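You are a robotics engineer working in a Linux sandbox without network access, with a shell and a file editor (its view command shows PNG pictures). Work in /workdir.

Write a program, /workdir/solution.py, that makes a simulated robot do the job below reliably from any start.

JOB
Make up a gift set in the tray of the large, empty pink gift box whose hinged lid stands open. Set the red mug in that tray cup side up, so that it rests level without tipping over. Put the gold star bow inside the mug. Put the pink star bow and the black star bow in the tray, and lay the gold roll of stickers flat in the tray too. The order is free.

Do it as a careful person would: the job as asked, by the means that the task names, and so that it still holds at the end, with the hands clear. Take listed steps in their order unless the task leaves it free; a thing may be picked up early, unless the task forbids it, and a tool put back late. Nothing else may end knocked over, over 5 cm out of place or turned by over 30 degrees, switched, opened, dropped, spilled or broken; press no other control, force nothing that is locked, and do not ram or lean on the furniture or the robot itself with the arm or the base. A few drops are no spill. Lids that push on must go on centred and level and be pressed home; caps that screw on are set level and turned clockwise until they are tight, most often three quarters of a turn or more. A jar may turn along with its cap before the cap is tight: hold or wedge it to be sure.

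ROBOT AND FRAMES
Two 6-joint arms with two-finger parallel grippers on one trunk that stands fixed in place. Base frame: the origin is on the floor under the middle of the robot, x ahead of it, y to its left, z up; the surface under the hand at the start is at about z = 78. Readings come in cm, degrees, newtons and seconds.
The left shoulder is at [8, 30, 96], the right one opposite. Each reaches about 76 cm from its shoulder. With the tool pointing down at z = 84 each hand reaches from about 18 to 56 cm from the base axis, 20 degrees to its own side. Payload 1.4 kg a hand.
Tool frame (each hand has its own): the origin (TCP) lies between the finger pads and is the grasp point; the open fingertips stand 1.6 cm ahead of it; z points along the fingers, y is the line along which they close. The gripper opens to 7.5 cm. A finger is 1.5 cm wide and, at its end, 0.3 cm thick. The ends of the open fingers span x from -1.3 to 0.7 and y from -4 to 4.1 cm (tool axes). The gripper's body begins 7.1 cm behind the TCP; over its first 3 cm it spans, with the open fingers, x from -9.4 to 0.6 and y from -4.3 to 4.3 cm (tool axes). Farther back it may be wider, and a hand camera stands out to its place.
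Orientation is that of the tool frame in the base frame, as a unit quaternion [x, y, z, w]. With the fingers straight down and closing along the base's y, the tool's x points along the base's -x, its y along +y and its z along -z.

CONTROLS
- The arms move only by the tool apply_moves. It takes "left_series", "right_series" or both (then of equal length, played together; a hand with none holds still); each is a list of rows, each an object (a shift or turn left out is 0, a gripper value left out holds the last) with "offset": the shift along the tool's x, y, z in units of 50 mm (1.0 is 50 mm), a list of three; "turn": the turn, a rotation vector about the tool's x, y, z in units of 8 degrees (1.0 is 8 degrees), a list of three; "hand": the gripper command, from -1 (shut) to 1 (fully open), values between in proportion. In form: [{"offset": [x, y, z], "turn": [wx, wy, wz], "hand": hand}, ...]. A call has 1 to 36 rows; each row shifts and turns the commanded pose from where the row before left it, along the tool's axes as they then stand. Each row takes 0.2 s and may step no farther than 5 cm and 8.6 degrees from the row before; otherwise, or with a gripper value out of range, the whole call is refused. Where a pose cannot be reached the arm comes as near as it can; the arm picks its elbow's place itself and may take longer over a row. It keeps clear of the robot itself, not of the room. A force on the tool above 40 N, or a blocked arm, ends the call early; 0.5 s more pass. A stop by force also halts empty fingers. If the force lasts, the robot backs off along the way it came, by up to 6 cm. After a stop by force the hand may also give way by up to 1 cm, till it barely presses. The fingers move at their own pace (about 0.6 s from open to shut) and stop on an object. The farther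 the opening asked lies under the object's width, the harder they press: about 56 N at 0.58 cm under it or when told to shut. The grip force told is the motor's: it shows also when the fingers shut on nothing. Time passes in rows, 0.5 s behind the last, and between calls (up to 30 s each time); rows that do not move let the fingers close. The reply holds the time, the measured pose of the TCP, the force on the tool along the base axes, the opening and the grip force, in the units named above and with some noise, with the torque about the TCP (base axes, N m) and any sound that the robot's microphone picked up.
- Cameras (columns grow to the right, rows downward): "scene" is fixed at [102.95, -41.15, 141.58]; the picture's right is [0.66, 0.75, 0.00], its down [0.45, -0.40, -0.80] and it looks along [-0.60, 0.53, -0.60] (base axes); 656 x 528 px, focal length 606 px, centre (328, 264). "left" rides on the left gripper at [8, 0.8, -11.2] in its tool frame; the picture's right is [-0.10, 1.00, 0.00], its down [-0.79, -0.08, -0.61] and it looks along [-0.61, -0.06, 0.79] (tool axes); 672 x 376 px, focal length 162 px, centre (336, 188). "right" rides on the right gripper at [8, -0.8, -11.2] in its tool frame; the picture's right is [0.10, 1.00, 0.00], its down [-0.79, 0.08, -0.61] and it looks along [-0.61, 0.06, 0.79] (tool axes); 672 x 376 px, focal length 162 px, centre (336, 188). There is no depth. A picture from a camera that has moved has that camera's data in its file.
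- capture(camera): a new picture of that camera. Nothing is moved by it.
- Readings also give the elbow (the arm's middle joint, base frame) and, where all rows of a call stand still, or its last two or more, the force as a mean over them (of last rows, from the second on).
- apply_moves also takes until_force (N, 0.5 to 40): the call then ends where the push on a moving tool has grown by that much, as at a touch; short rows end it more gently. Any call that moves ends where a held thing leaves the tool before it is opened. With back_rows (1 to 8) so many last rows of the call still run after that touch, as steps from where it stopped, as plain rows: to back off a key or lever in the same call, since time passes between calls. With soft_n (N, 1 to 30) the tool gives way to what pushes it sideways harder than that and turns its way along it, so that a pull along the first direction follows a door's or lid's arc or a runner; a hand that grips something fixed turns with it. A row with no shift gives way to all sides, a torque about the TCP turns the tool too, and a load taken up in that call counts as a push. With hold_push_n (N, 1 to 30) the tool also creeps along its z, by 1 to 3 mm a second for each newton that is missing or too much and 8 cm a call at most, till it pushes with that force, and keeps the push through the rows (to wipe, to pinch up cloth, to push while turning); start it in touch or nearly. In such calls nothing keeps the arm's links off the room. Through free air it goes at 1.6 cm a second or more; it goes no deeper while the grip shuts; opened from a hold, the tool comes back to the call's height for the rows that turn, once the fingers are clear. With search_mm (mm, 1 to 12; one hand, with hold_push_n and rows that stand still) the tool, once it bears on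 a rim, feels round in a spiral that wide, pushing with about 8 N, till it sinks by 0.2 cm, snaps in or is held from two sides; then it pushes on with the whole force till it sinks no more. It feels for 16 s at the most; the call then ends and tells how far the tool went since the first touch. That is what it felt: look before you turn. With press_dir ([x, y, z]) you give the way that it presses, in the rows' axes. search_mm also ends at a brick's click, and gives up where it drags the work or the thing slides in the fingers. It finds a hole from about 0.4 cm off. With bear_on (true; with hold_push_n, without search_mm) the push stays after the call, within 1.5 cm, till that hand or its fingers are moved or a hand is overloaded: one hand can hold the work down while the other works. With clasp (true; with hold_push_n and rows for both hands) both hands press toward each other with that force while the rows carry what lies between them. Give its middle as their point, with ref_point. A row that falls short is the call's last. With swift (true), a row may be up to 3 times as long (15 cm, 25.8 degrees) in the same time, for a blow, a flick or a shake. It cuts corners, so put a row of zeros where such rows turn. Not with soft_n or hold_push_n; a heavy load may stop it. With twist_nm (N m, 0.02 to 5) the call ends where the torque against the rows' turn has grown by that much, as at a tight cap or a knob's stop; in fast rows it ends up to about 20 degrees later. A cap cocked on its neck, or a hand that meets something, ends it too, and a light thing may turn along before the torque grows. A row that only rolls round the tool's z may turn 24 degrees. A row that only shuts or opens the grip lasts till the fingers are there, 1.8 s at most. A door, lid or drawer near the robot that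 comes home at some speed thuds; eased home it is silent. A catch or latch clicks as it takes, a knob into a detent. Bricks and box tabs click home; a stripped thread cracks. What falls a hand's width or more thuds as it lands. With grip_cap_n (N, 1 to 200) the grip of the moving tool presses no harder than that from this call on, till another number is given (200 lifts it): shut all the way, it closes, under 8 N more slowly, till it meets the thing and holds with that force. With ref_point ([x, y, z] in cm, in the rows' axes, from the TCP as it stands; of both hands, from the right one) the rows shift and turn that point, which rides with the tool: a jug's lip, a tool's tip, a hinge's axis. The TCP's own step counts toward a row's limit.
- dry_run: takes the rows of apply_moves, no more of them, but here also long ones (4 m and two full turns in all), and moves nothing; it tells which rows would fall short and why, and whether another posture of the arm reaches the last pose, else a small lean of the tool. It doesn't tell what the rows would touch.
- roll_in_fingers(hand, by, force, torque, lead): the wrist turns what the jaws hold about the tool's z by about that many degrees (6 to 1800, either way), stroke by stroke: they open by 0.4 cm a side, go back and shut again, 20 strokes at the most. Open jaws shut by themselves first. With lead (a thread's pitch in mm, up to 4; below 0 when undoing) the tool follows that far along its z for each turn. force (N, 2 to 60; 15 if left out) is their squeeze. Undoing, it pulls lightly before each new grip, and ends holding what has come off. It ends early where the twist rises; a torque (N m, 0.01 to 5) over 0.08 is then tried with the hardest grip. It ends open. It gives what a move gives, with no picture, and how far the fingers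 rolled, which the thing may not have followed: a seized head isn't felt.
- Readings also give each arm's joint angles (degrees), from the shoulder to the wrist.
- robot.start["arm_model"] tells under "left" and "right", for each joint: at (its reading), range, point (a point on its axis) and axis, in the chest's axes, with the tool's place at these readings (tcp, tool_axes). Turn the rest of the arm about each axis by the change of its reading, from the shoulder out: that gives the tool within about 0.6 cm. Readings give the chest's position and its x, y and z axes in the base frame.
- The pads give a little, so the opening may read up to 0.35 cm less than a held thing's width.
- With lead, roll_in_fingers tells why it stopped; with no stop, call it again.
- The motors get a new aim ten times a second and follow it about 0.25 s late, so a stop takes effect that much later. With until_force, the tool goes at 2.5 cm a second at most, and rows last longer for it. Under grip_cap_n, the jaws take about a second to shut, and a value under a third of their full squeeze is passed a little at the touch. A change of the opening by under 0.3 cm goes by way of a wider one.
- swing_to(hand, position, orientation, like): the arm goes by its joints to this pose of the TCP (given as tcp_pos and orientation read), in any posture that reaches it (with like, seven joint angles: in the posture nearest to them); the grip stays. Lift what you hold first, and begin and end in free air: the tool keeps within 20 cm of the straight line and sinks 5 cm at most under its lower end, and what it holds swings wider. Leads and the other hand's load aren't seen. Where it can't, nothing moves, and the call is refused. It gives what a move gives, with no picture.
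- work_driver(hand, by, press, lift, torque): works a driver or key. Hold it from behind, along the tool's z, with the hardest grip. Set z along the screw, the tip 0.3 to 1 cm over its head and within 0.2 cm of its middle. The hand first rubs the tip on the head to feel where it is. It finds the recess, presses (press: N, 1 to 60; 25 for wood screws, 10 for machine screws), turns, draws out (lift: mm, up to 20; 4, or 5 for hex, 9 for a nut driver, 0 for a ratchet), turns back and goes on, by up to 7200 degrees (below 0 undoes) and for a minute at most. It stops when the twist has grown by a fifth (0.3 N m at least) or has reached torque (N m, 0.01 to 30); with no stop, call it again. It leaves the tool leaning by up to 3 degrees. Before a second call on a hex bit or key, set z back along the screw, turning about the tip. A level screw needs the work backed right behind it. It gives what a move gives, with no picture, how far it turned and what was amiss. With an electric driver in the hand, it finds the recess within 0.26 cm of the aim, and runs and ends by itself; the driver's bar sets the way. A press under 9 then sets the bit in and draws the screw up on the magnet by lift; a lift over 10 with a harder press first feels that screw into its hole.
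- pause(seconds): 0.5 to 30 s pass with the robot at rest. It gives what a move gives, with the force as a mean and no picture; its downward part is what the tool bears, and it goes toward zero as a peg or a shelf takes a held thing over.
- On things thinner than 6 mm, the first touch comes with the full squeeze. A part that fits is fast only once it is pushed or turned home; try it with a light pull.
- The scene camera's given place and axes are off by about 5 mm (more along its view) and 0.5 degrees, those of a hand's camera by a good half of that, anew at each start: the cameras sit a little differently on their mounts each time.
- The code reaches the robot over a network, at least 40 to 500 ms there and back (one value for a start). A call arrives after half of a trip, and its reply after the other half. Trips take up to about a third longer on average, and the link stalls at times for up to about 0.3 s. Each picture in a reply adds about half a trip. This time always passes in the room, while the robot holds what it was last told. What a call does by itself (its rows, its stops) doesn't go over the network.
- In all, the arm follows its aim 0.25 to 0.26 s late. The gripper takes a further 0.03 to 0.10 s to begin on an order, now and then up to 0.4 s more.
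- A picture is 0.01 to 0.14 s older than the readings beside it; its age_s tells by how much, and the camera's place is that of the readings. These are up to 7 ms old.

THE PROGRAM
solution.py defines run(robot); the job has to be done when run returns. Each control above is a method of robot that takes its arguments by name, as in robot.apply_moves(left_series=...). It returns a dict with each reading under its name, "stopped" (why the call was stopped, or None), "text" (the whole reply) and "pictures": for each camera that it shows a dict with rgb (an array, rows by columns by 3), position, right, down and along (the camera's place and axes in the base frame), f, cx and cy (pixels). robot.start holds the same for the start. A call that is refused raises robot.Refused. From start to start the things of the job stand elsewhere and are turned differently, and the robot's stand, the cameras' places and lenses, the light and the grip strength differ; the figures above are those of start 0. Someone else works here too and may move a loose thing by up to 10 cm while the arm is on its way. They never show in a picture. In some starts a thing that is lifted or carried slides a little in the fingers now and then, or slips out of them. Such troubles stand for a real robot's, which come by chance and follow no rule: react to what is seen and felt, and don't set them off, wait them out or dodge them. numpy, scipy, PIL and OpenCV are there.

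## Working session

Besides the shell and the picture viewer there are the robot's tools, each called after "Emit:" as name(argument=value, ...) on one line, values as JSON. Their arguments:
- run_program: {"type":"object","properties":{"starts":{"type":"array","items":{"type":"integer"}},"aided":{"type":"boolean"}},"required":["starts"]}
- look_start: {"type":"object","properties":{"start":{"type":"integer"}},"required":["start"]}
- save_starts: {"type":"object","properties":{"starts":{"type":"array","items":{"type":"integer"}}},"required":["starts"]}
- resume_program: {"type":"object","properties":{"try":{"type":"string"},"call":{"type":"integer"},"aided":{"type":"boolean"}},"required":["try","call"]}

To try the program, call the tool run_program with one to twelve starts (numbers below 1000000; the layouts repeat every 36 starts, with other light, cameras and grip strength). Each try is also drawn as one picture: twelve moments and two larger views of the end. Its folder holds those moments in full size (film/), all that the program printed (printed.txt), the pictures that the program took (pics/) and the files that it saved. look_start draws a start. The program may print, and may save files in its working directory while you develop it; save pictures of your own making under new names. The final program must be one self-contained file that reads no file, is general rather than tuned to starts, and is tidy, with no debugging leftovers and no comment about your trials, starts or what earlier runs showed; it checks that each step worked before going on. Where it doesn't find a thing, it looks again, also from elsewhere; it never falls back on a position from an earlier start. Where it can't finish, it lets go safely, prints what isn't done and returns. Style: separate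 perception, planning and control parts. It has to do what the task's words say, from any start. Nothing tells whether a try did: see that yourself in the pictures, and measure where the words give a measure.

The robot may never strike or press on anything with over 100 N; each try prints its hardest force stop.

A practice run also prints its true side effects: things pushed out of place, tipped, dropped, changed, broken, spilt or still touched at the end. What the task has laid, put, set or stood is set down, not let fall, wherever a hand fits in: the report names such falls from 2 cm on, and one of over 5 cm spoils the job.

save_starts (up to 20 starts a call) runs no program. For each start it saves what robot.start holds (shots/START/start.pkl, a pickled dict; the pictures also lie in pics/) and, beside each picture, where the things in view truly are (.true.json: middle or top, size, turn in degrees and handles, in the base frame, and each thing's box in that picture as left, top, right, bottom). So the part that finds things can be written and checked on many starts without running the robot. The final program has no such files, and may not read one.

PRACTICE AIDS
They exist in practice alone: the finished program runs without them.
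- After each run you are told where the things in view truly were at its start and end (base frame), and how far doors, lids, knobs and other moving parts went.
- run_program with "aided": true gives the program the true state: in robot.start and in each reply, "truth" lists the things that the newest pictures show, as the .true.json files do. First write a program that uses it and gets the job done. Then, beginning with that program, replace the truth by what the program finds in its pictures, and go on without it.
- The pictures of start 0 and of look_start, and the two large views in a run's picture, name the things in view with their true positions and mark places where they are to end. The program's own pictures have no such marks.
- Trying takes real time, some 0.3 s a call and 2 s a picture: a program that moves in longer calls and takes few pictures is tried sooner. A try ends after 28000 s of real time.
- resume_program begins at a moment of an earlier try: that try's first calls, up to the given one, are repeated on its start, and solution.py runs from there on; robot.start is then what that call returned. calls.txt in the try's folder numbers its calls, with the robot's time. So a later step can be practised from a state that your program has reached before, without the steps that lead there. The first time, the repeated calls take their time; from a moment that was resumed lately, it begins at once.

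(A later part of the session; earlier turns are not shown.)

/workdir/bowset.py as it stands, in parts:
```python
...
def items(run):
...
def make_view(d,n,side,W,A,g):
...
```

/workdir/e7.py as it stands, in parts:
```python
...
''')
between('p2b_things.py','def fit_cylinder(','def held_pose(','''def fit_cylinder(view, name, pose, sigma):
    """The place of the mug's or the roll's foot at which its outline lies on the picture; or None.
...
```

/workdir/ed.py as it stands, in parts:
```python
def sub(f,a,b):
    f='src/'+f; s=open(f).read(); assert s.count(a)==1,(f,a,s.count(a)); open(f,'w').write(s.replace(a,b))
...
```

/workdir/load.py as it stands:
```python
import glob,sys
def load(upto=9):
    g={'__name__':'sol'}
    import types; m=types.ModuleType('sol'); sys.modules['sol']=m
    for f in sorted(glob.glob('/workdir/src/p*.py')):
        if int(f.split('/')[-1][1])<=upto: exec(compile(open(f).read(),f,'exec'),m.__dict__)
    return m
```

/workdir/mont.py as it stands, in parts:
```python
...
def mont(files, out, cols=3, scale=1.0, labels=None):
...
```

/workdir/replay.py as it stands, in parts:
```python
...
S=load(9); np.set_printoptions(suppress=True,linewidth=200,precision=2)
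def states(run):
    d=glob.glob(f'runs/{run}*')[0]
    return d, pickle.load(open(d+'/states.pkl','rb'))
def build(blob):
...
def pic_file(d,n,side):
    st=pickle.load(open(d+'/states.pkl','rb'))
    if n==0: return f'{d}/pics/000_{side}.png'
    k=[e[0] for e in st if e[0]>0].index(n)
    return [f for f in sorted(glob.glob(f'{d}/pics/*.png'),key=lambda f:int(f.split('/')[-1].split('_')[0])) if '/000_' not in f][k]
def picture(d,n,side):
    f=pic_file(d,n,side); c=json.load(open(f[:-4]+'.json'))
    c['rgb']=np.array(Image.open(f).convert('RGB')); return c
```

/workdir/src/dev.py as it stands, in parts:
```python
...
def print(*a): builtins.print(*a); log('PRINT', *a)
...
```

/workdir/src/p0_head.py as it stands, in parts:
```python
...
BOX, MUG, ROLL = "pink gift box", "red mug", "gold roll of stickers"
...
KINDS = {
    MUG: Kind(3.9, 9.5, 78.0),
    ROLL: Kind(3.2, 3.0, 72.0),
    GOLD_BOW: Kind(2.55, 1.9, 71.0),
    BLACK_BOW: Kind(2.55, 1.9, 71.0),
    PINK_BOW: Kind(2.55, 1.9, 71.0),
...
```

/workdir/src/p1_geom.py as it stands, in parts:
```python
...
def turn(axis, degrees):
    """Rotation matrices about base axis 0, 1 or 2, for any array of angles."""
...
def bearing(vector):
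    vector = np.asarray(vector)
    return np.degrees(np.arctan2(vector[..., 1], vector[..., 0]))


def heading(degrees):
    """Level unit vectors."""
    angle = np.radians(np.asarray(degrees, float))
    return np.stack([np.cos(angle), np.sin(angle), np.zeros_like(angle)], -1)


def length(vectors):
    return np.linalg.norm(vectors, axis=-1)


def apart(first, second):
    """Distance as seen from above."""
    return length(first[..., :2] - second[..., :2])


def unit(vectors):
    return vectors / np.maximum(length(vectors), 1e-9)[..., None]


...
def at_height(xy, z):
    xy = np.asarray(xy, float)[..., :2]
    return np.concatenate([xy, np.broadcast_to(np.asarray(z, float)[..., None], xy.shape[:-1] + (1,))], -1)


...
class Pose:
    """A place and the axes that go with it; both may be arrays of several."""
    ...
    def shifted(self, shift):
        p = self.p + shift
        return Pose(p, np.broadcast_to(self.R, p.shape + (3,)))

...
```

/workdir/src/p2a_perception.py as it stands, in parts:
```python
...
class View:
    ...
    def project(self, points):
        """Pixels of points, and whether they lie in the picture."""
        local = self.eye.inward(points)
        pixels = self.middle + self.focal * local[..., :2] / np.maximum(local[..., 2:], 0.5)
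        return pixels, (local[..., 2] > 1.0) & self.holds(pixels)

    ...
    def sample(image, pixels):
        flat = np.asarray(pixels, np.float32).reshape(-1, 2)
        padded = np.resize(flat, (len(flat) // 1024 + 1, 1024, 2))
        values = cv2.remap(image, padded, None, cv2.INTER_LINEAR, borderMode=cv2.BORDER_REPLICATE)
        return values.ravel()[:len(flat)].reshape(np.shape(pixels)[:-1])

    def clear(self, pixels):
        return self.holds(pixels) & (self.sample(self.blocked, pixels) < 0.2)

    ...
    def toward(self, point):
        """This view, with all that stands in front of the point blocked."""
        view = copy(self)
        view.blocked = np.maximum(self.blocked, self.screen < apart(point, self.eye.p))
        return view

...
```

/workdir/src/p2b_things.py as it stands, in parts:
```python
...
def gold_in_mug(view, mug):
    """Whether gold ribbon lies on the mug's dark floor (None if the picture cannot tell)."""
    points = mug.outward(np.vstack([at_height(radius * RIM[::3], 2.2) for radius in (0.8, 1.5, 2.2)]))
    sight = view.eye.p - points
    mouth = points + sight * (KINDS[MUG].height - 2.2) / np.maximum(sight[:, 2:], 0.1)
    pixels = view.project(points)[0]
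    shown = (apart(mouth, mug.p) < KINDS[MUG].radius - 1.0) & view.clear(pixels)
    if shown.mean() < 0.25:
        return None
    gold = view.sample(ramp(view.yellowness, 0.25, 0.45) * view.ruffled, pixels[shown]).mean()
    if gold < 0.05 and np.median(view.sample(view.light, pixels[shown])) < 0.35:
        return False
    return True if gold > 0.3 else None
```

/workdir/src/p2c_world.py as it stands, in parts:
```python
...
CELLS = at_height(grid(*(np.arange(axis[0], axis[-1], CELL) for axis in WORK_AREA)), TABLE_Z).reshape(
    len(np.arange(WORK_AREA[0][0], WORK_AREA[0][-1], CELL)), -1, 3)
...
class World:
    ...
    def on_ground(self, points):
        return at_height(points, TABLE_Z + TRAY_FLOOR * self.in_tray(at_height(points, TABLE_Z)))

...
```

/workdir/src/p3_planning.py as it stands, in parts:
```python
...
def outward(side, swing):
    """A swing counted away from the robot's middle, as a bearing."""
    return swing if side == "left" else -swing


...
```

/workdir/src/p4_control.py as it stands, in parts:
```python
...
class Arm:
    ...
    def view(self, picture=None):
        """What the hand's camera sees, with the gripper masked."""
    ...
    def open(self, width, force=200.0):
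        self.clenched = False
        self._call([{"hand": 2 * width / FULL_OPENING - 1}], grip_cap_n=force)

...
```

```bash
cd /workdir && sed -n 1,235p src/p2a_perception.py
```

```text
# ======================================================================================
# Perception
# ======================================================================================

WORK_AREA = (np.arange(10.0, 95.0), np.arange(-80.0, 75.0))
FAR = 500.0
CUBE = grid((-1, 1), (-1, 1), (-1, 1))
BALL = np.vstack([CUBE / np.sqrt(3), np.eye(3), -np.eye(3)]) * 1.1


def blur(image, sigma):
    return cv2.GaussianBlur(image, (0, 0), sigma)


def corner_strength(image):
    """The slope in the direction where there is least of it: high in crumpled ribbon, low along edges."""
    across, down = cv2.Sobel(image, -1, 1, 0) / 8, cv2.Sobel(image, -1, 0, 1) / 8
    a, b, c = (blur(product, 2.0) for product in (across * across, across * down, down * down))
    return np.sqrt(np.maximum((a + c) / 2 - np.hypot((a - c) / 2, b), 0.0))


def camera_pose(picture):
    axes = np.column_stack([picture["right"], picture["down"], picture["along"]])
    return Pose(np.array(picture["position"], float), Rotation.from_matrix(axes).as_matrix())


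class View:
    """A picture, balanced on the table's colour, and the camera that took it."""

    def __init__(self, picture):
        self.eye = camera_pose(picture)
        self.focal = float(picture["f"])
        self.middle = np.array([picture["cx"], picture["cy"]], float) - 0.5
        rgb = blur(np.asarray(picture["rgb"], np.float32), 0.6) + 4.0
        self.size = np.array(rgb.shape[1::-1])
        self.blocked = np.zeros(rgb.shape[:2], np.float32)     # by the robot's hands and arms
        self.screen = np.full(rgb.shape[:2], FAR, np.float32)  # level distance to the first known body
        self.height_doubt = 0.8                                # how far off the camera's height may be
        self.reach = 48.0                                      # within which a hand's camera places things well

        red, green, blue = np.moveaxis(np.float32(rgb / self._table_colour(rgb)), -1, 0)
        self.light = green
        self.redness, self.yellowness = np.log(red / green), np.log(green / blue)
        self.ruffled = ramp(corner_strength(np.log(green)), 0.02, 0.05)
        lit = ramp(red, 0.12, 0.2)
        scarlet = ramp(self.redness - 0.5 * np.abs(self.yellowness), 0.22, 0.4) * lit
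        golden = ramp(self.yellowness, 0.12, 0.28) * ramp(self.redness - self.yellowness, 0.1, -0.03) * lit
        rose = ramp(self.redness, 0.04, 0.11) * ramp(self.redness - self.yellowness, 0.0, 0.04) * (1 - scarlet) * lit
        dim = ramp(blur(red, 2.0), 0.45, 0.3)
        self.ground = ramp(red, 0.3, 0.42) * ramp(self.yellowness, 0.4, 0.25)
        # How much each pixel looks like a part of each thing.
        self.member = {
            MUG: scarlet * ramp(self.yellowness, -0.02, 0.05),
            ROLL: golden,
            GOLD_BOW: blur(golden, 0.8) * self.ruffled,
            PINK_BOW: blur(rose, 0.8) * (1 - dim) * self.ruffled,
            BLACK_BOW: ramp(np.maximum(red, green), 0.6, 0.4) * ramp(blur(red, 2.5), 0.6, 0.45)
            * (1 - blur(np.maximum(golden, scarlet), 1.5)) * self.ruffled,
        }
        vivid = cv2.dilate(np.maximum(ramp(self.redness, 0.4, 0.6), ramp(self.yellowness, 0.25, 0.5)), np.ones((3, 3)))
        self.rosy = np.clip(self.redness, -0.05, 0.3) * ramp(red, 0.3, 0.45) * (1 - vivid)
        # Maps that are linear in the colour, so that a step in them lies on the true edge.
        shade = blur(red, 3.0) + 0.1
        burnt = ramp(rgb[..., 0], 244.0, 256.0)   # in a bright picture the box loses its colour
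        pink = np.clip(red - green - 0.5 * np.maximum(green - blue - 0.15, 0), -0.05, 0.35)
        self.tone = {
            MUG: (red - 1.4 * green) / shade,
            ROLL: (green - 1.3 * blue) / shade,
            BOX: (np.maximum(pink, 0.22 * burnt - 0.05)
                  * (1 - cv2.dilate(ramp(self.redness, 0.45, 0.65) * lit, np.ones((5, 5))))),
        }

    def _table_colour(self, rgb):
        pixels, seen = self.project(at_height(grid(*WORK_AREA), TABLE_Z))
        colours = rgb[tuple(np.rint(pixels[seen]).astype(int).T[::-1])] if seen.sum() > 50 else rgb.reshape(-1, 3)
        cast = np.log(colours[:, 0] / colours[:, 1])
        plain = colours.max(1) < 1.3 * colours.min(1)
        plain &= colours[:, 1] > 0.55 * np.percentile(colours[:, 1], 90)
        if plain.sum() < 20:
            return np.median(colours, 0)
        return np.median(colours[plain & (cast <= np.percentile(cast[plain], 50))], 0)

    def project(self, points):
        """Pixels of points, and whether they lie in the picture."""
        local = self.eye.inward(points)
        pixels = self.middle + self.focal * local[..., :2] / np.maximum(local[..., 2:], 0.5)
        return pixels, (local[..., 2] > 1.0) & self.holds(pixels)

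    def holds(self, pixels):
        return ((pixels >= 1) & (pixels <= self.size - 2)).all(-1)

    def rays(self, pixels):
        return at_height((pixels - self.middle) / self.focal, 1.0) @ self.eye.R.T

    @staticmethod
    def sample(image, pixels):
        flat = np.asarray(pixels, np.float32).reshape(-1, 2)
        padded = np.resize(flat, (len(flat) // 1024 + 1, 1024, 2))
        values = cv2.remap(image, padded, None, cv2.INTER_LINEAR, borderMode=cv2.BORDER_REPLICATE)
        return values.ravel()[:len(flat)].reshape(np.shape(pixels)[:-1])

    def clear(self, pixels):
        return self.holds(pixels) & (self.sample(self.blocked, pixels) < 0.2)

    def paint(self, mask, corners, grow=0):
        """Marks the picture of a convex body in a mask."""
        if self.eye.inward(corners)[:, 2].min() > 0.7:
            hull = cv2.convexHull(np.rint(self.project(corners)[0]).astype(np.int32))
            cv2.fillConvexPoly(mask, hull, 1.0)
            if grow:
                cv2.polylines(mask, [hull], True, 1.0, 2 * grow)

    def block_gripper(self, tool, opening, grow):
        for sign in (1, -1):
            corners = finger_corners(opening, sign)
            for k in range(len(corners) - 1):
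                self.paint(self.blocked, tool.outward(corners[k:k + 2].reshape(-1, 3)), grow)
        self.paint(self.blocked, tool.outward(grid(*GRIPPER_BODY.T)), grow)
        self.paint(self.blocked, tool.outward(grid((-7.3, -1.5), (-2.9, 2.9), (-15, -9))), grow)

    def screen_slabs(self, slabs):
        rays = self.rays(grid(*(np.arange(0.5, size, 2) for size in self.size[::-1]))[:, ::-1])
        depth = np.minimum(np.min([slab_depth(self.eye.p, rays, frame, half) for frame, half in slabs], 0), FAR)
        distance = np.where(self.eye.p[2] + depth * rays[:, 2] > TABLE_Z, depth * length(rays[:, :2]), FAR)
        distance = cv2.resize(np.float32(distance).reshape(self.size[::-1] // 2), tuple(self.size),
                              interpolation=cv2.INTER_NEAREST)
        self.screen = np.minimum(self.screen, cv2.erode(distance, np.ones((5, 5))))

    def screen_body(self, corners):
        mask = np.zeros_like(self.screen)
        self.paint(mask, corners, 2)
        self.screen = np.minimum(self.screen, np.where(mask > 0, np.float32(apart(corners, self.eye.p).min()), FAR))

    def toward(self, point):
        """This view, with all that stands in front of the point blocked."""
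        view = copy(self)
        view.blocked = np.maximum(self.blocked, self.screen < apart(point, self.eye.p))
        return view

    def block_arm(self, side, tool, opening):
        self.block_gripper(tool, opening, 6)
        shoulder, elbow, pitch, wrist = arm_points(side, inverse_kinematics(side, tool)[0])
        hand = gripper_spheres(opening)
        spheres = np.vstack([chain(shoulder, elbow, 5.0, 3), chain(elbow, pitch, 5.0, 3), chain(pitch, wrist, 7.0, 3),
                             np.column_stack([tool.outward(hand[:, :3]), hand[:, 3] + 0.1 * length(hand[:, :3])])])
        for sphere in spheres:
            self.paint(self.blocked, sphere[:3] + sphere[3] * BALL)


# ---- Fitting outlines ----------------------------------------------------------------

@dataclass
class Fit:
    """A rigid motion that lays a model on its picture."""
    pivot: np.ndarray
    motion: np.ndarray   # rotation vector about the pivot, then shift
    share: float = 0.0   # of the outline that met an edge
    count: int = 0

    def transform(self):
        rotation = from_vector(self.motion[:3])
        return Pose(self.pivot + self.motion[3:] - rotation @ self.pivot, rotation)

    def apply(self, points):
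        return moved(points, self.pivot, self.motion)

    def place(self, pose):
        return self.transform() @ pose


def moved(points, pivot, motion):
    return Pose(pivot + motion[..., 3:], from_vector(motion[..., :3])).outward(points - pivot)


def search_outline(view, tone, points, normals, pivot, sigma, step):
    """The motion, of about the size `sigma`, that puts the outline on steps in `tone`."""
    random = np.random.default_rng(0)
    kept = np.zeros((1, 6))
    keep = np.unique(np.linspace(0, len(points) - 1, 120).astype(int))
    points, normals = points[keep], normals[keep]
    for scatter, reach in ((1.0, 7.0), (0.4, 5.0), (0.2, 3.0), (0.08, 2.0)):
        soft = blur(tone, reach / 3)
        motions = kept[random.integers(len(kept), size=1200)] + scatter * sigma * random.normal(size=(1200, 6))
        motions = np.vstack([kept, motions])
        pixels, seen = view.project(moved(points, pivot, motions))
        rise = view.sample(soft, pixels - reach * normals) - view.sample(soft, pixels + reach * normals)
        score = (np.clip(rise / step, -0.5, 1.0) * (seen & view.clear(pixels))).mean(1)
        score -= 0.004 * ((motions / sigma) ** 2).sum(1)
        kept = motions[np.argsort(-score)[:12]]
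    return kept[0]


def find_edges(view, tone, pixels, normals, reach, step):
    """For each outline pixel, how far along its normal the tone falls, and whether it does."""
    offsets = np.arange(-reach - 2, reach + 2.1, 0.5)
    line = pixels[:, None] + offsets[:, None] * normals[:, None]
    profile = view.sample(tone, line)
    fall = -gaussian_filter1d(profile, 1.6, axis=1, order=1, mode="nearest")
    best = 4 + np.argmax((fall * (1 - 0.4 * (offsets / reach) ** 2))[:, 4:-4], 1)
    rows = np.arange(len(pixels))
    before, peak, after = (fall[rows, best + k] for k in (-1, 0, 1))
    shift = np.clip(0.5 * (before - after) / np.minimum(before - 2 * peak + after, -1e-9), -1, 1)
    height = profile[rows, best - 4] - profile[rows, best + 4]
    free = view.clear(line[rows, best - 3]) & view.clear(line[rows, best + 3])
    return offsets[best] + 0.5 * shift, free & (height > 0.4 * step)


def fit_outline(view, tone, outline, pivot, sigma, step, search=True):
    """Lays a model's outline on the edges in `tone`, which is higher inside by about `step`.

    `outline(motion)` gives points of the unmoved model that bound the moved model's picture,
    and the outward normals there in the picture. `sigma` tells how large the motion may be.
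    """
    sigma = np.asarray(sigma, float)
    fit = Fit(np.asarray(pivot, float), np.zeros(6))
    for reach in ((0, 5, 3, 2.5) if search else (5, 3, 2.5)):
        points, normals = outline(fit.motion)
        pixels, seen = view.project(fit.apply(points))
        seen &= view.clear(pixels)
        if seen.sum() < 10:
            return Fit(fit.pivot, np.zeros(6))
        points, normals, pixels = points[seen], normals[seen], pixels[seen]
        if reach == 0:
            fit.motion = search_outline(view, tone, points, normals, fit.pivot, sigma, step)
            continue
        offsets, found = find_edges(view, tone, pixels, normals, reach, step)
        goal = (pixels * normals).sum(1) + offsets
        noise = max(1.0, np.sqrt(found.sum() / 40))
        for tolerance in (reach, reach / 2, 1.0, 0.8):
            probes = fit.motion + np.vstack([np.zeros(6), 0.01 * np.eye(6)])
            across = (view.project(moved(points, fit.pivot, probes))[0] * normals).sum(-1)
            slope, miss = (across[1:] - across[0]).T / 0.01, goal - across[0]
            weight = found / (1 + (miss / tolerance) ** 2) ** 2 / (0.5 * noise) ** 2
```

```bash
cd /workdir && cat src/dev.py; cat bowset.py | head -40; cat ov.py
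```

```text
# ---------------- development logging (not part of the final program) ----------------
import builtins, pickle, time, traceback
np.set_printoptions(suppress=True, linewidth=220, precision=2)
_log = None
_truth = {}
def log(*a): builtins.print(*a, file=_log, flush=True)
def print(*a): builtins.print(*a); log('PRINT', *a)
class _Robot:
    def __init__(s, r): s.r = r; s.start = r.start; s.Refused = r.Refused; s.n = 0; s.t = 0; s.truth = r.start.get('truth'); s.last = r.start
    def apply_moves(s, **k):
        s.n += 1; r = s.r.apply_moves(**k); s.t = r.get('t'); s.last = r; return r
    def pause(s, **k):
        s.n += 1; r = s.r.pause(**k); s.t = r.get('t'); s.last = r; return r
    def swing_to(s, **k):
        try: r = s.r.swing_to(**k)
        except s.Refused as e: s.n += 1; log(f'  [{s.n}] ANCHOR refused {e}'); raise
        s.n += 1; key = k['hand'] + '_tcp_pos'; d = np.subtract(r[key], s.last[key])
        if length(d) > 0.6 or r['stopped']: log(f'  [{s.n}] ANCHOR moved {d}', r['stopped'])
        s.t = r.get('t'); s.last = r; return r
    def capture(s, **k):
        s.n += 1; r = s.r.capture(**k); s.truth = r.get('truth'); return r
    def __getattr__(s, k): return getattr(s.r, k)
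def _wrap(cls, name, before=None, after=None):
    f = getattr(cls, name)
    def g(self, *a, **k):
        x = before(self, *a, **k) if before else None
        try: r = f(self, *a, **k)
        except Setback:
            if after and name == '_call': after(self, None, x, *a, **k)
            raise
        if after: after(self, r, x, *a, **k)
        return r
    setattr(cls, name, g)
def _called(arm, r, x, rows, **k):
    R = arm.robot.last; side = arm.side
    extra = [key for key in R if 'reach' in key or 'sound' in key or 'heard' in key]
    log(f"  [{arm.robot.n}] t{arm.robot.t} {side[0]} rows {len(rows)} at {arm.pose.p} {tool_angles(arm.pose.R).round()} lag {arm.read.p - x.p} {(inverse_kinematics(side, arm.read)[0] - inverse_kinematics(side, x)[0]).round(1)} F {np.round(R[side + '_ft_force'])} w {arm.opening} g {R[side + '_grasp_force']}", R['stopped'] or '', *[(e, R[e]) for e in extra])
def _ended(kind):
    def f(arm, r, n, target, *a, **k): log(f'  {kind} {arm.robot.n - n} err {target.p - arm.pose.p} rot {length(to_vector(target.R.T @ arm.pose.R)):.1f}')
    return f
_wrap(Arm, 'settle', lambda arm, *a, **k: arm.robot.n, _ended('settled'))
_wrap(Arm, 'lower', lambda arm, *a, **k: arm.robot.n, _ended('lowered'))
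_wrap(Arm, '_call', lambda arm, *a, **k: arm.aim, _called)
def _state(job): return pickle.dumps(dict(box=None if job.world.box is None else vars(job.world.box), things={k: vars(v) for k, v in job.world.things.items()},
    handle=job.world.handle, held=job.world.held, bow_let_go=job.world.bow_let_go, bow_seen=job.world.bow_seen_in_mug, clutter=(job.world.clutter*255).astype(np.uint8), grip=job.grip and vars(job.grip.pose),
    arms={s: dict(read=vars(a.read), opening=a.opening, told=vars(a.told_mount), mount=vars(a.calibration.mount), fitted=a.mount_fitted, twist=a.calibration.twist, shift=a.calibration.shift, known=a.calibration.known) for s, a in job.arms.items()}))
_states = []
def _looked(job, r, x, arm=None, *a, **k):
    side = arm.side if isinstance(arm, Arm) else 'scene'
    T = job.robot.truth
    _states.append((job.robot.n, side, x, _state(job), T)); pickle.dump(_states, open('states.pkl', 'wb'))
    W = job.world; o = f"LOOK [{job.robot.n}] {side} {r}"
    if side != 'scene': o += f" twist {arm.calibration.twist.round(1)} shift {arm.calibration.shift}"
    if job.grip: o += f" grip {job.grip.pose.p} up {(arm.pose.R @ job.grip.pose.R[:, 2]) if side != 'scene' else ''}"
    o += ' | ' + ' '.join(f"{n[:6]}{p.p[:2].round(1)}" for n, p in W.things.items()) + f" h{len(W.handle_bearings())}"
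    log(o)
    if T and W.box is not None:
        b = [t for t in T if t['name'] == 'large magnetic gift box']
        if b: _truth['box'] = Pose(at_height(np.array(b[0]['centre']), 78.0), turn(2, b[0]['yaw'] + 90))
        X = W.box @ _truth['box'].inverse() if 'box' in _truth else Pose(np.zeros(3), np.eye(3))
        o = '     truth'
        for t in T:
            if t['name'] in ('mug', 'star bow', 'seal sticker roll'):
                c = np.array(t['centre'], float)
                if t['name'] == 'mug': c -= 1.9 * heading(t['yaw'])
                c = X.outward(c); o += f" {t['name'][:4]}{c.round(1)}" + (f"tilt{t.get('tilt')}" if t.get('tilt') else '')
                if side != 'scene' and length(c - arm.pose.p) < 9: o += f"<tool {arm.pose.inward(c).round(1)}>"
        log(o)
_wrap(Job, 'look', lambda job, *a, **k: _state(job), _looked)
_wrap(Job, 'look_from_afar', lambda job, *a, **k: _state(job), _looked)
_wrap(Job, 'pick', lambda job, arm, m: log(f"PICK {m.name} {m.side} {tool_angles(m.axes).round()} rim {m.rim} -> {m.goal} {m.wish.p} cost {m.cost:.1f}"))
_wrap(Job, 'set_down', lambda job, arm, goal, wish: log(f"SET {goal} {wish and wish.p}"))
_gim = gold_in_mug
def gold_in_mug(view, mug):
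    g = _gim(view, mug)
    if g is not None or apart(view.eye.p, mug.p) < 9: log('GOLD', g, round(float(apart(view.eye.p, mug.p)), 1))
    return g
for _n in ('search', 'inspect', 'recover', 'look_into_mug'): _wrap(Job, _n, lambda job, _n=_n: log(_n.upper(), job.world.missing(), job.world.unseen))
_run = run
def run(robot):
    global _log
    _log = open('log.txt', 'w'); t0 = time.process_time()
    try: _run(_Robot(robot))
    except Exception:
        log(traceback.format_exc()); builtins.print(traceback.format_exc()[-600:])
    log('cpu', time.process_time() - t0)
# cache of labelled views
from crop import *
import os,re
def items(run):
    d,st=states(run); B=None; last={}
    ok={int(m[0]) for m in re.findall(r'LOOK \[(\d+)\] (left|right) True',open(d+'/log.txt').read())}
    for n,side,b,a,T in st:
        if not T: continue
        W,A,g=build(a)
        bx=[t for t in T if t['name']=='large magnetic gift box']
        if bx: B=S.Pose(S.at_height(np.array(bx[0]['centre']),78.),S.turn(2,bx[0]['yaw']+90))
        if (n==0 and side!='scene') or B is None or W.box is None: continue
        X=W.box@B.inverse()
        bows=[X.outward(np.array(t['centre'])) for t in T if t['name']=='star bow']
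        lab={}
        for name in S.BOWS:
            if name==W.held or (name==S.GOLD_BOW and W.bow_let_go is not None): lab[name]='none'
            elif name in W.things:
                c=[p for p in bows if S.apart(p,W.things[name].p)<4.5 and p[2]<80.5]
                if c: last[name]=min(c,key=lambda p:S.apart(p,W.things[name].p))
                if name in last and S.apart(last[name],W.things[name].p)<4.5: lab[name]=last[name]
        yield d,n,side,W,A,g,lab,n in ok
def make_view(d,n,side,W,A,g):
    pic=picture(d,n,side); v=S.View(pic)
    if side=='scene':
        for s,a in A.items(): v.block_arm(s,a.pose,a.opening)
    else:
        arm=A[side]; v.eye=arm.pose@arm.calibration.mount; v.block_gripper(arm.pose,arm.opening,2)
        if g is not None and W.held: v.paint(v.blocked,(arm.pose@g).outward(S.body_points(W.held)),6)
    v.screen_slabs(W.slabs())
    for foot,radius,top in S.POSTS: v.screen_body(np.vstack([S.at_height(foot+radius*S.RIM[::9],z) for z in (83.,top)]))
    return v
# ov.py run n[,n...] : hand picture with the believed things drawn in
from replay import *
import cv2
from mont import mont
run=sys.argv[1]; fs=[]
for n in map(int,sys.argv[2].split(',')):
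    d,e,(W,A,g)=at(run,n); side=e[1]; pic=picture(d,n,side); k=2
    v=S.View(pic)
    if side!='scene': v.eye=A[side].pose@A[side].calibration.mount
    im=cv2.resize(pic['rgb'],None,fx=k,fy=k,interpolation=cv2.INTER_CUBIC)
    def dots(P,c):
        px,ok=v.project(P)
        for p in px[ok]: cv2.circle(im,tuple(np.rint((p+.5)*k-.5).astype(int).tolist()),1,c,-1)
    T=dict(W.things)
    if g and side!='scene' and W.held: T[W.held]=A[side].pose@g
    for name,p in T.items():
        K=S.KINDS[name]
        for z in (0,K.height): dots(p.outward(S.at_height(K.radius*S.RIM[::2],z)),(0,255,0))
    if W.box is not None: dots(W.box.outward(S.BOX_EDGES[::2]),(0,128,255))
    if len(sys.argv)>3:
        x0,y0,x1,y1=map(int,sys.argv[3].split(',')); im=im[y0*k:y1*k,x0*k:x1*k]
    Image.fromarray(im).save(f'v/o{n}.png'); fs.append(f'v/o{n}.png')
mont(fs,'v/a.png',2,1.0 if len(sys.argv)>3 else 0.6)
```

```bash
cd /workdir && cat replay.py mont.py | head -60; grep "^LOOK" runs/045_start633/log.txt | awk '{print $2,$3}' | tr '\n' ' ' | cut -c250-900; python3 - <<'E'
import pickle
st=pickle.load(open('runs/045_start633/states.pkl','rb'))
for n,side,b,a,T in st:
    if n in (192,): print([t for t in T if t['name']=='mug'])
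E
```

```text
import pickle, sys, numpy as np, json, glob
from load import load
from PIL import Image
S=load(9); np.set_printoptions(suppress=True,linewidth=200,precision=2)
def states(run):
    d=glob.glob(f'runs/{run}*')[0]
    return d, pickle.load(open(d+'/states.pkl','rb'))
def build(blob):
    s=pickle.loads(blob); W=S.World(); P=lambda d: S.Pose(d['p'],d['R'])
    W.box=s['box'] and P(s['box']); W.things={k:P(v) for k,v in s['things'].items()}; W.handle=s['handle']; W.held=s['held']; W.bow_let_go=s['bow_let_go']; W.bow_seen_in_mug=s['bow_seen']
    if s.get('clutter') is not None: W.clutter=s['clutter'].astype(np.float32)/255
    else: W.clutter[:]=0
    A={}
    for side,a in s['arms'].items():
        arm=S.Arm.__new__(S.Arm); arm.side=side; arm.read=P(a['read']); arm.command=arm.read; arm.opening=a['opening']; arm.told_mount=P(a['told'])
        arm.calibration=S.Calibration(side,P(a['mount']),a['twist'],a['shift'],a['known']); arm.mount_fitted=a['fitted']; A[side]=arm
    grip=s['grip'] and P(s['grip'])
    return W,A,grip
def at(run,n,after=True):
    d,st=states(run)
    for e in st:
        if e[0]==n: return d,e,build(e[3] if after else e[2])
def pic_file(d,n,side):
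    st=pickle.load(open(d+'/states.pkl','rb'))
    if n==0: return f'{d}/pics/000_{side}.png'
    k=[e[0] for e in st if e[0]>0].index(n)
    return [f for f in sorted(glob.glob(f'{d}/pics/*.png'),key=lambda f:int(f.split('/')[-1].split('_')[0])) if '/000_' not in f][k]
def picture(d,n,side):
    f=pic_file(d,n,side); c=json.load(open(f[:-4]+'.json'))
    c['rgb']=np.array(Image.open(f).convert('RGB')); return c
import sys, cv2, numpy as np
def mont(files, out, cols=3, scale=1.0, labels=None):
    ims=[]
    for i,f in enumerate(files):
        im=cv2.imread(f) if isinstance(f,str) else f.copy()
        if scale!=1: im=cv2.resize(im,None,fx=scale,fy=scale,interpolation=cv2.INTER_AREA if scale<1 else cv2.INTER_CUBIC)
        if labels: cv2.putText(im,str(labels[i]),(5,20),0,0.7,(0,255,0),2)
        ims.append(im)
    h=max(i.shape[0] for i in ims); w=max(i.shape[1] for i in ims)
    rows=(len(ims)+cols-1)//cols
    M=np.zeros((rows*h,cols*w,3),np.uint8)
    for k,im in enumerate(ims):
        r,c=divmod(k,cols); M[r*h:r*h+im.shape[0],c*w:c*w+im.shape[1]]=im
    cv2.imwrite(out,M)
ight [113] right [124] right [133] right [134] scene [140] left [142] left [153] left [156] left [172] left [173] scene [179] right [181] right [190] scene [192] scene [198] scene [203] left [207] left [209] left [229] scene [233] left [235] left [255] scene [259] left [261] left [280] scene [283] scene [288] scene [293] left [297] left [299] left [307] scene [311] left [313] left [331] scene [337] right [338] scene [341] scene [346] scene [351] left [354] left [357] left [360] left [363] left [366] left [371] right [374] right [377] right [380] right [384] right [388] right [391] scene [396] scene [401] left [404] left [407] left [410] left [
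[{'name': 'mug', 'centre': [41.5, 10.9, 81.1], 'size': [11.6, 7.8, 9.5], 'yaw': -177.0, 'tilt': 89, 'foot_top_z': [74.9, 87.2], 'handles': [[36.7, 11.5, 78.7]]}]
```

```bash
cd /workdir && python3 - <<'E'
from replay import *
from mont import mont
import cv2
d,st=states('045_start633'); ims=[]
for n,side in ((198,'scene'),(207,'left'),(209,'left'),(259,'left'),(297,'left'),(337,'right')):
    im=cv2.imread(pic_file(d,n,side))
    if side=='scene': im=cv2.resize(im[190:315,270:494],None,fx=3,fy=3,interpolation=cv2.INTER_CUBIC)
    ims.append(im)
mont(ims,'v/a.png',2,1.0)
E
```

```text
(no output)
```

View /workdir/v/a.png

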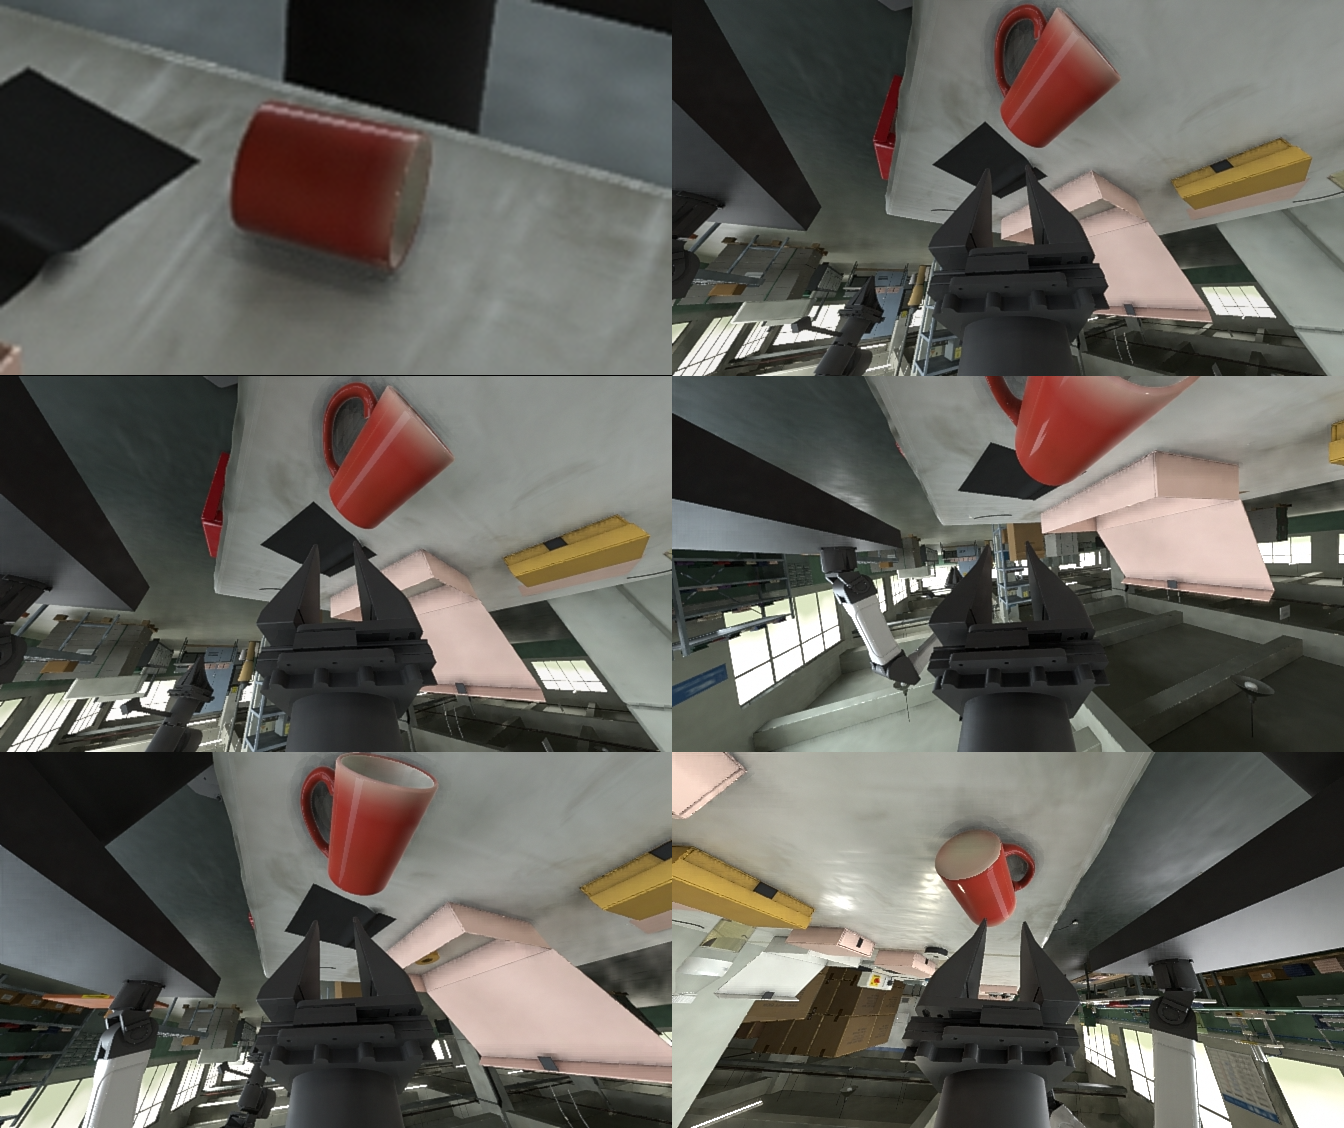

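```bash
cd /workdir && cat load.py crop.py | head -30; cat > t_prof.py <<'E'
from bowset import *
hs=np.arange(-1.0,10.6,0.5)
out={'scene':[], 'hand':[]}
for run in [r.split('/')[1] for r in sorted(glob.glob('runs/045_*')+glob.glob('runs/038_*'))]:
    d,st=states(run); cnt=0
    for n,side,b,a,T in st:
        if n==0 and side!='scene': continue
        if n>150: break
        W,A,g=build(a)
        if S.MUG not in W.things or W.box is None: continue
        m=W.things[S.MUG]
        if side=='scene' and (n<30 or cnt): continue
        v=make_view(d,n,side,W,A,g).toward(m.p)
        dist=S.apart(v.eye.p,m.p)
        if side!='scene' and not 12<dist<30: continue
        cnt+=side=='scene'
        P=m.p+S.at_height(3.9*S.heading(S.bearing(v.eye.p-m.p)+np.arange(-45,46,15))[None]+0*hs[:,None,None],hs[:,None])
        px=v.project(P)[0]
        if v.clear(px).mean()<0.99: continue
        out['scene' if side=='scene' else 'hand'].append(np.median(v.sample(v.redness,px),1))
print(hs)
for k,o in out.items():
    o=np.array(o); print(k,len(o)); print(np.percentile(o,[5,50,95],axis=0)); r=o/o[:,6:14].mean(1,keepdims=True); print(np.percentile(r,[5,50,95],axis=0))
E
python3 t_prof.py
```

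```text
import glob,sys
def load(upto=9):
    g={'__name__':'sol'}
    import types; m=types.ModuleType('sol'); sys.modules['sol']=m
    for f in sorted(glob.glob('/workdir/src/p*.py')):
        if int(f.split('/')[-1][1])<=upto: exec(compile(open(f).read(),f,'exec'),m.__dict__)
    return m
from replay import *
import cv2,sys
def view_at(run,n,after=False):
    d,e,(W,A,g)=at(run,n,after=after); side=e[1]
    W2,A2,g2=build(e[3])
    pic=picture(d,n,side); v=S.View(pic)
    if side=='scene':
        for s,a in A.items(): v.block_arm(s,a.pose,a.opening)
    else:
        arm=A2[side]; v.eye=arm.pose@arm.calibration.mount; v.block_gripper(arm.pose,arm.opening,2)
        if g2 is not None: v.paint(v.blocked,(arm.pose@g2).outward(S.body_points(W.held)),6)
    return pic,v,W,e
if __name__=='__main__':
    ims=[]
    for spec in sys.argv[1:]:
        run,n,name,x,y=spec.split(','); name={'g':S.GOLD_BOW,'b':S.BLACK_BOW,'p':S.PINK_BOW,'m':S.MUG,'r':S.ROLL}[name]
        pic,v,W,e=view_at(run,int(n)); v.screen_slabs(W.slabs())
        k=W.on_ground(np.array([float(x),float(y),0]))
        feet=k+S.at_height(S.grid(np.arange(-2,2.1,1),np.arange(-2,2.1,1)),0)
        if len(sys.argv)<8: print(spec,'eye',v.eye.p,S.likeness(v,name,k[None]),S.likeness(v,name,feet)[0].max())
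        px=v.project(k)[0].astype(int); r=50
        m=(np.dstack([v.member[name],v.member[name],np.maximum(v.member[name],v.blocked*.6)])*255).astype(np.uint8)
        im=np.vstack([cv2.copyMakeBorder(x,r,r,r,r,0)[px[1]:px[1]+2*r,px[0]:px[0]+2*r] for x in (pic['rgb'],m)])
[-1.  -0.5  0.   0.5  1.   1.5  2.   2.5  3.   3.5  4.   4.5  5.   5.5  6.   6.5  7.   7.5  8.   8.5  9.   9.5 10.  10.5]
scene 21
[[0.02 0.02 0.02 0.03 0.1  0.5  0.73 0.74 0.71 0.72 0.72 0.73 0.74 0.75 0.77 0.74 0.76 0.74 0.59 0.4  0.31 0.27 0.25 0.1 ]
 [0.04 0.04 0.05 0.15 0.61 0.91 0.94 0.93 0.93 0.92 0.93 0.95 0.95 0.96 0.96 0.96 0.97 0.95 0.85 0.65 0.49 0.38 0.34 0.3 ]
 [0.07 0.14 0.42 0.88 1.   0.99 0.99 0.98 0.98 0.97 0.99 1.   1.01 1.03 1.03 1.05 1.05 1.03 0.98 0.9  0.7  0.54 0.48 0.48]]
[[0.03 0.02 0.03 0.03 0.12 0.61 0.94 0.93 0.95 0.96 0.96 0.97 0.98 0.99 0.97 0.96 0.97 0.85 0.63 0.42 0.33 0.27 0.25 0.11]
 [0.04 0.04 0.05 0.15 0.71 0.98 1.   0.99 0.99 0.99 0.99 1.01 1.03 1.03 1.04 1.04 1.04 1.03 0.92 0.75 0.56 0.43 0.37 0.36]
 [0.08 0.15 0.45 0.94 1.03 1.02 1.03 1.04 1.   1.01 1.02 1.04 1.06 1.08 1.08 1.11 1.11 1.07 1.04 0.97 0.79 0.65 0.6  0.52]]
hand 39
[[0.02 0.01 0.03 0.38 0.53 0.6  0.6  0.61 0.62 0.64 0.66 0.68 0.7  0.73 0.74 0.66 0.72 0.71 0.59 0.41 0.25 0.19 0.09 0.07]
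 [0.04 0.04 0.1  0.49 0.75 0.76 0.77 0.8  0.82 0.85 0.85 0.87 0.87 0.88 0.9  0.94 0.95 0.89 0.73 0.49 0.3  0.28 0.25 0.2 ]
 [0.08 0.08 0.14 0.77 1.05 1.03 1.03 1.02 1.04 1.06 1.08 1.06 1.04 1.04 1.06 1.06 1.06 1.08 0.91 0.72 0.45 0.48 0.4  0.36]]
[[0.03 0.02 0.04 0.51 0.81 0.87 0.9  0.91 0.93 0.95 0.95 0.98 0.99 0.97 0.95 0.96 1.   1.   0.83 0.54 0.32 0.24 0.09 0.06]
 [0.05 0.05 0.1  0.6  0.89 0.94 0.96 0.97 0.98 0.99 1.01 1.03 1.03 1.05 1.07 1.07 1.11 1.05 0.88 0.63 0.39 0.3  0.31 0.22]
 [0.11 0.11 0.21 0.73 1.04 1.01 1.01 1.   1.01 1.03 1.04 1.05 1.08 1.13 1.16 1.17 1.19 1.15 0.98 0.72 0.47 0.56 0.57 0.49]]
```

```bash
cd /workdir && cat ed.py && python3 - <<'E'
from ed import sub
sub('p2b_things.py','''    return True if gold > 0.3 else None
''','''    return True if gold > 0.3 else None


# ---- The mug on its side -------------------------------------------------------------

# How red the mug looks along its wall, from below the foot to beyond the lip where the glaze fades, and across its edge.
GLAZE_ALONG = {-1.0: 0.05, -0.3: 0.1, 0.5: 0.6, 1.2: 0.95, 4.0: 1.0, 7.3: 1.0, 8.0: 0.9, 8.5: 0.65, 9.1: 0.4, 10.0: 0.2}
GLAZE_ACROSS = {3.3: 1.0, 3.7: 0.85, 4.1: 0.2, 4.5: 0.05}
# Marks on the mug: share of the way round to its edge, distance from the axis, height, redness.
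GLAZE = np.array([(share, KINDS[MUG].radius, *mark) for share in (-0.6, -0.3, 0, 0.3, 0.6) for mark in GLAZE_ALONG.items()]
                 + [(share, radius, height, red) for share in (-1, 1) for height in (1.8, 3.4, 5.0, 6.6)
                    for radius, red in GLAZE_ACROSS.items()])
GLAZE_MIDDLE = 4.6


def glaze_match(view, middles, axes):
    """How well the picture shows the red wall of a mug about each of `middles` with each of these axes."""
    share, radius, height, expected = GLAZE.T
    side = np.cross(axes, view.eye.p - middles)
    angle = np.arccos(np.minimum(KINDS[MUG].radius / length(side), 1.0))[:, None] * share
    marks = np.stack([radius * np.cos(angle), radius * np.sin(angle), height - GLAZE_MIDDLE + 0 * angle], -1)
    frames = np.stack([np.cross(unit(side), axes), unit(side), np.broadcast_to(axes, side.shape)], -1)
    pixels, seen = view.project(Pose(middles, frames).outward(marks))
    seen &= view.clear(pixels) & (view.sample(view.screen, pixels) > apart(middles, view.eye.p)[:, None])
    red = np.maximum(view.sample(view.redness, pixels), 0.0)
    full = np.maximum((red * expected * seen).sum(1) / ((expected ** 2 * seen).sum(1) + 0.01), 0.65)
    misses = np.where(seen, (red / full[:, None] - expected) ** 2, 0.04)
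    return 1.0 - misses.mean(1) / expected.var()


def fit_glaze(view, seeds, lying):
    """The best pose for a lying or a standing mug whose middle is near one of `seeds`, and how well it matches."""
    random, lean = np.random.default_rng(0), 90.0 * lying
    trials = np.vstack([np.insert(seeds, 3, way, 1) for way in np.arange(0.0, 360.0, 20.0 if lying else 360.0)])
    for scatter in (1.0, 0.5, 0.25, 0.1, 0.0):
        axes = turn(2, trials[:, 3]) @ turn(1, lean)
        doubt = ((trials[:, 2] - np.median(seeds[:, 2])) / view.height_doubt) ** 2
        match = glaze_match(view, trials[:, :3], axes[..., 2]) - 0.01 * doubt
        order = np.argsort(-match)[:8]
        best = Pose(trials[order[0], :3], axes[order[0]])
        kept = np.repeat(np.vstack([trials[order], trials[order] + (0, 0, 0, 180)]), 40, 0)
        trials = np.vstack([trials[order], kept + scatter * random.normal(size=kept.shape) * (0.7, 0.7, view.height_doubt, 7)])
    return best.shifted(-GLAZE_MIDDLE * best.R[:, 2]), match.max()
''')
E
cat > t_fall.py <<'E'
from bowset import *
import time
def test(v,W,near,side):
    ground=W.on_ground(S.CELLS[::2,::2].reshape(-1,3)); ground=ground[S.apart(ground,near)<9]
    out=[]
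    for lying in (True,False):
        seeds=ground+S.UP*(3.9 if lying else S.GLAZE_MIDDLE)
        px,seen=v.project(seeds); seen&=v.sample(v.member[S.MUG],px)>0.5
        out.append(S.fit_glaze(v,seeds[seen],lying) if seen.any() else (None,-1))
    return out
if __name__=='__main__':
  for run in sys.argv[1:]:
    d,st=states(run)
    for n,side,b,a,T in st:
        m=[t for t in T or [] if t['name']=='mug']
        if not m or not m[0].get('tilt',0)>60 or n>345: continue
        m=m[0]; W,A,g=build(a); v=make_view(d,n,side,W,A,g)
        c=np.array(m['centre'])-1.72*S.heading(m['yaw'])
        t=time.time(); (p,s),(q,u)=test(v,W,c,side)
        print(n,side,'true',c[:2].round(1),m['yaw'],'| lying %.2f'%s, p and (p.outward(4.75*S.UP).round(1),round(float(S.bearing(p.R[:,2])))),'stand %.2f'%u,'%.2fs'%(time.time()-t))
E
python3 t_fall.py 045_start633 033_start267
```

```text
def sub(f,a,b):
    f='src/'+f; s=open(f).read(); assert s.count(a)==1,(f,a,s.count(a)); open(f,'w').write(s.replace(a,b))
def between(f,a,b,new):
    f='src/'+f; s=open(f).read(); assert s.count(a)==1,(f,a,s.count(a)); i=s.index(a); j=s.index(b,i+len(a)); open(f,'w').write(s[:i]+new+s[j:])
190 scene true [43.2 11. ] -176.0 | lying 0.63 (array([39.9,  9.1, 80.7]), 111) stand 0.59 0.22s
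192 scene true [43.2 11. ] -177.0 | lying 0.62 (array([40.6, 10. , 80.3]), 93) stand 0.30 0.22s
198 scene true [43.2 11. ] -177.0 | lying 0.62 (array([40.7, 10.1, 80.4]), 94) stand 0.31 0.22s
203 left true [43.2 11. ] -177.0 | lying 0.80 (array([42.6, 10.3, 80.9]), 94) stand 0.37 0.22s
207 left true [43.2 11. ] -177.0 | lying 0.90 (array([42.9, 10.4, 81.4]), 93) stand 0.73 0.23s
209 left true [43.2 11. ] -177.0 | lying 0.90 (array([42.9, 10.3, 81.3]), 93) stand 0.72 0.17s
229 scene true [44.1 11.4] -172.0 | lying 0.66 (array([42.2, 10.7, 80.9]), 100) stand 0.43 0.19s
233 left true [44.1 11.4] -172.0 | lying 0.86 (array([44.4, 10.6, 80.9]), -81) stand 0.73 0.25s
235 left true [44.1 11.4] -172.0 | lying 0.86 (array([44.6, 10.5, 81.1]), -82) stand 0.73 0.25s
255 scene true [44.2 11.7] -172.0 | lying 0.65 (array([42.5, 11. , 81.1]), 100) stand 0.44 0.20s
259 left true [44.2 11.7] -172.0 | lying 0.76 (array([44.3, 10.3, 81.3]), 96) stand 0.73 0.23s
261 left true [44.2 11.7] -172.0 | lying 0.74 (array([44.4, 10.2, 81.2]), 95) stand 0.73 0.23s
280 scene true [44.2 11.7] -172.0 | lying 0.65 (array([42.1, 10.9, 80.8]), 100) stand 0.42 0.23s
283 scene true [44.2 11.7] -172.0 | lying 0.66 (array([42.1, 10.9, 80.7]), 100) stand 0.43 0.21s
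288 scene true [44.2 11.7] -172.0 | lying 0.64 (array([42.7, 11.1, 81.2]), 101) stand 0.44 0.21s
293 left true [44.2 11.7] -172.0 | lying 0.82 (array([43.2, 11.4, 81.4]), 100) stand 0.37 0.21s
297 left true [44.2 11.7] -172.0 | lying 0.82 (array([43.8, 11.1, 81.4]), 94) stand 0.72 0.21s
299 left true [44.2 11.7] -172.0 | lying 0.81 (array([43.9, 11.1, 81. ]), 97) stand 0.72 0.17s
307 scene true [44.2 11.6] -172.0 | lying 0.65 (array([42.5, 11.1, 81.1]), 99) stand 0.44 0.17s
311 left true [44.2 11.6] -172.0 | lying 0.88 (array([44.4, 11.1, 81.2]), -81) stand 0.72 0.16s
313 left true [44.2 11.6] -172.0 | lying 0.89 (array([44.4, 11.1, 81.2]), -79) stand 0.72 0.21s
331 scene true [44.6 12.6] -170.0 | lying 0.63 (array([43. , 12.1, 81.1]), 101) stand 0.47 0.19s
337 right true [44.6 12.6] -170.0 | lying 0.72 (array([44.1, 12.8, 82. ]), 102) stand -0.04 0.15s
338 scene true [44.6 12.6] -170.0 | lying 0.63 (array([42.9, 12. , 81. ]), 101) stand 0.45 0.16s
341 scene true [44.6 12.6] -170.0 | lying 0.64 (array([43.2, 12.2, 81.3]), 100) stand 0.47 0.15s
260 scene true [ 57.  -52.4] -68.0 | lying 0.81 (array([ 59.2, -51.9,  81.7]), 20) stand -0.00 0.21s
264 scene true [ 57.  -52.4] -68.0 | lying 0.81 (array([ 59.2, -51.9,  81.6]), 20) stand -0.01 0.22s
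269 scene true [ 57.  -52.4] -68.0 | lying 0.80 (array([ 59.2, -51.9,  81.7]), 20) stand -0.15 0.22s
274 left true [ 57.  -52.4] -68.0 | lying 0.84 (array([ 59.9, -53.9,  81.3]), 24) stand 0.41 0.25s
277 left true [ 57.  -52.4] -68.0 | lying -1.00 None stand -1.00 0.00s
280 left true [ 57.  -52.4] -68.0 | lying -1.00 None stand -1.00 0.00s
283 left true [ 57.  -52.4] -68.0 | lying 0.83 (array([ 59.5, -54.2,  81.2]), -159) stand 0.31 0.22s
286 left true [ 57.  -52.4] -68.0 | lying 0.83 (array([ 59.1, -55. ,  82.3]), -156) stand 0.74 0.24s
289 left true [ 57.  -52.4] -68.0 | lying -1.00 None stand -1.00 0.00s
294 right true [ 57.  -52.4] -68.0 | lying 0.88 (array([ 59.8, -52.7,  81.1]), -157) stand 0.43 0.24s
298 right true [ 57.  -52.4] -68.0 | lying 0.85 (array([ 59.6, -52.1,  81.3]), -157) stand 0.73 0.22s
300 right true [ 57.  -52.4] -68.0 | lying 0.85 (array([ 59.5, -52.2,  81.3]), -156) stand 0.73 0.22s
319 scene true [ 57.  -52.4] -68.0 | lying 0.80 (array([ 59.1, -52. ,  81.5]), 20) stand -0.01 0.21s
323 right true [ 57.  -52.4] -68.0 | lying 0.49 (array([ 61.4, -51.6,  81.2]), -71) stand 0.73 0.22s
325 right true [ 57.  -52.4] -68.0 | lying 0.65 (array([ 67.2, -50.3,  80.4]), -166) stand 0.73 0.20s
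342 scene true [ 57.  -52.4] -68.0 | lying 0.79 (array([ 59.2, -51.9,  81.6]), 20) stand -0.15 0.15s
```

```bash
cd /workdir && cat > t_fall2.py <<'E'
from t_fall import *
import cv2
from mont import mont
ims=[]
for run,ns in (('045_start633',(198,207,233,311)),('033_start267',(264,294,298,283))):
    d,st=states(run)
    for n,side,b,a,T in st:
        if n not in ns: continue
        m=[t for t in T if t['name']=='mug'][0]; W,A,g=build(a); v=make_view(d,n,side,W,A,g)
        c=np.array(m['centre'])-1.72*S.heading(m['yaw'])
        (p,s),_=test(v,W,c,side)
        px=v.project(p.outward(4.75*S.UP))[0].astype(int); r=int(v.focal*8/S.length(p.p-v.eye.p))
        red=(np.clip(v.redness/1.2,0,1)*255).astype(np.uint8)
        rgb=picture(d,n,side)['rgb'][...,::-1]
        ims+=[cv2.resize(cv2.copyMakeBorder(x,r,r,r,r,0)[px[1]:px[1]+2*r,px[0]:px[0]+2*r],(300,300),interpolation=cv2.INTER_CUBIC) for x in (rgb,cv2.applyColorMap(red,cv2.COLORMAP_JET))]
mont(ims,'v/a.png',4,1.0)
E
python3 t_fall2.py
```

```text
(no output)
```

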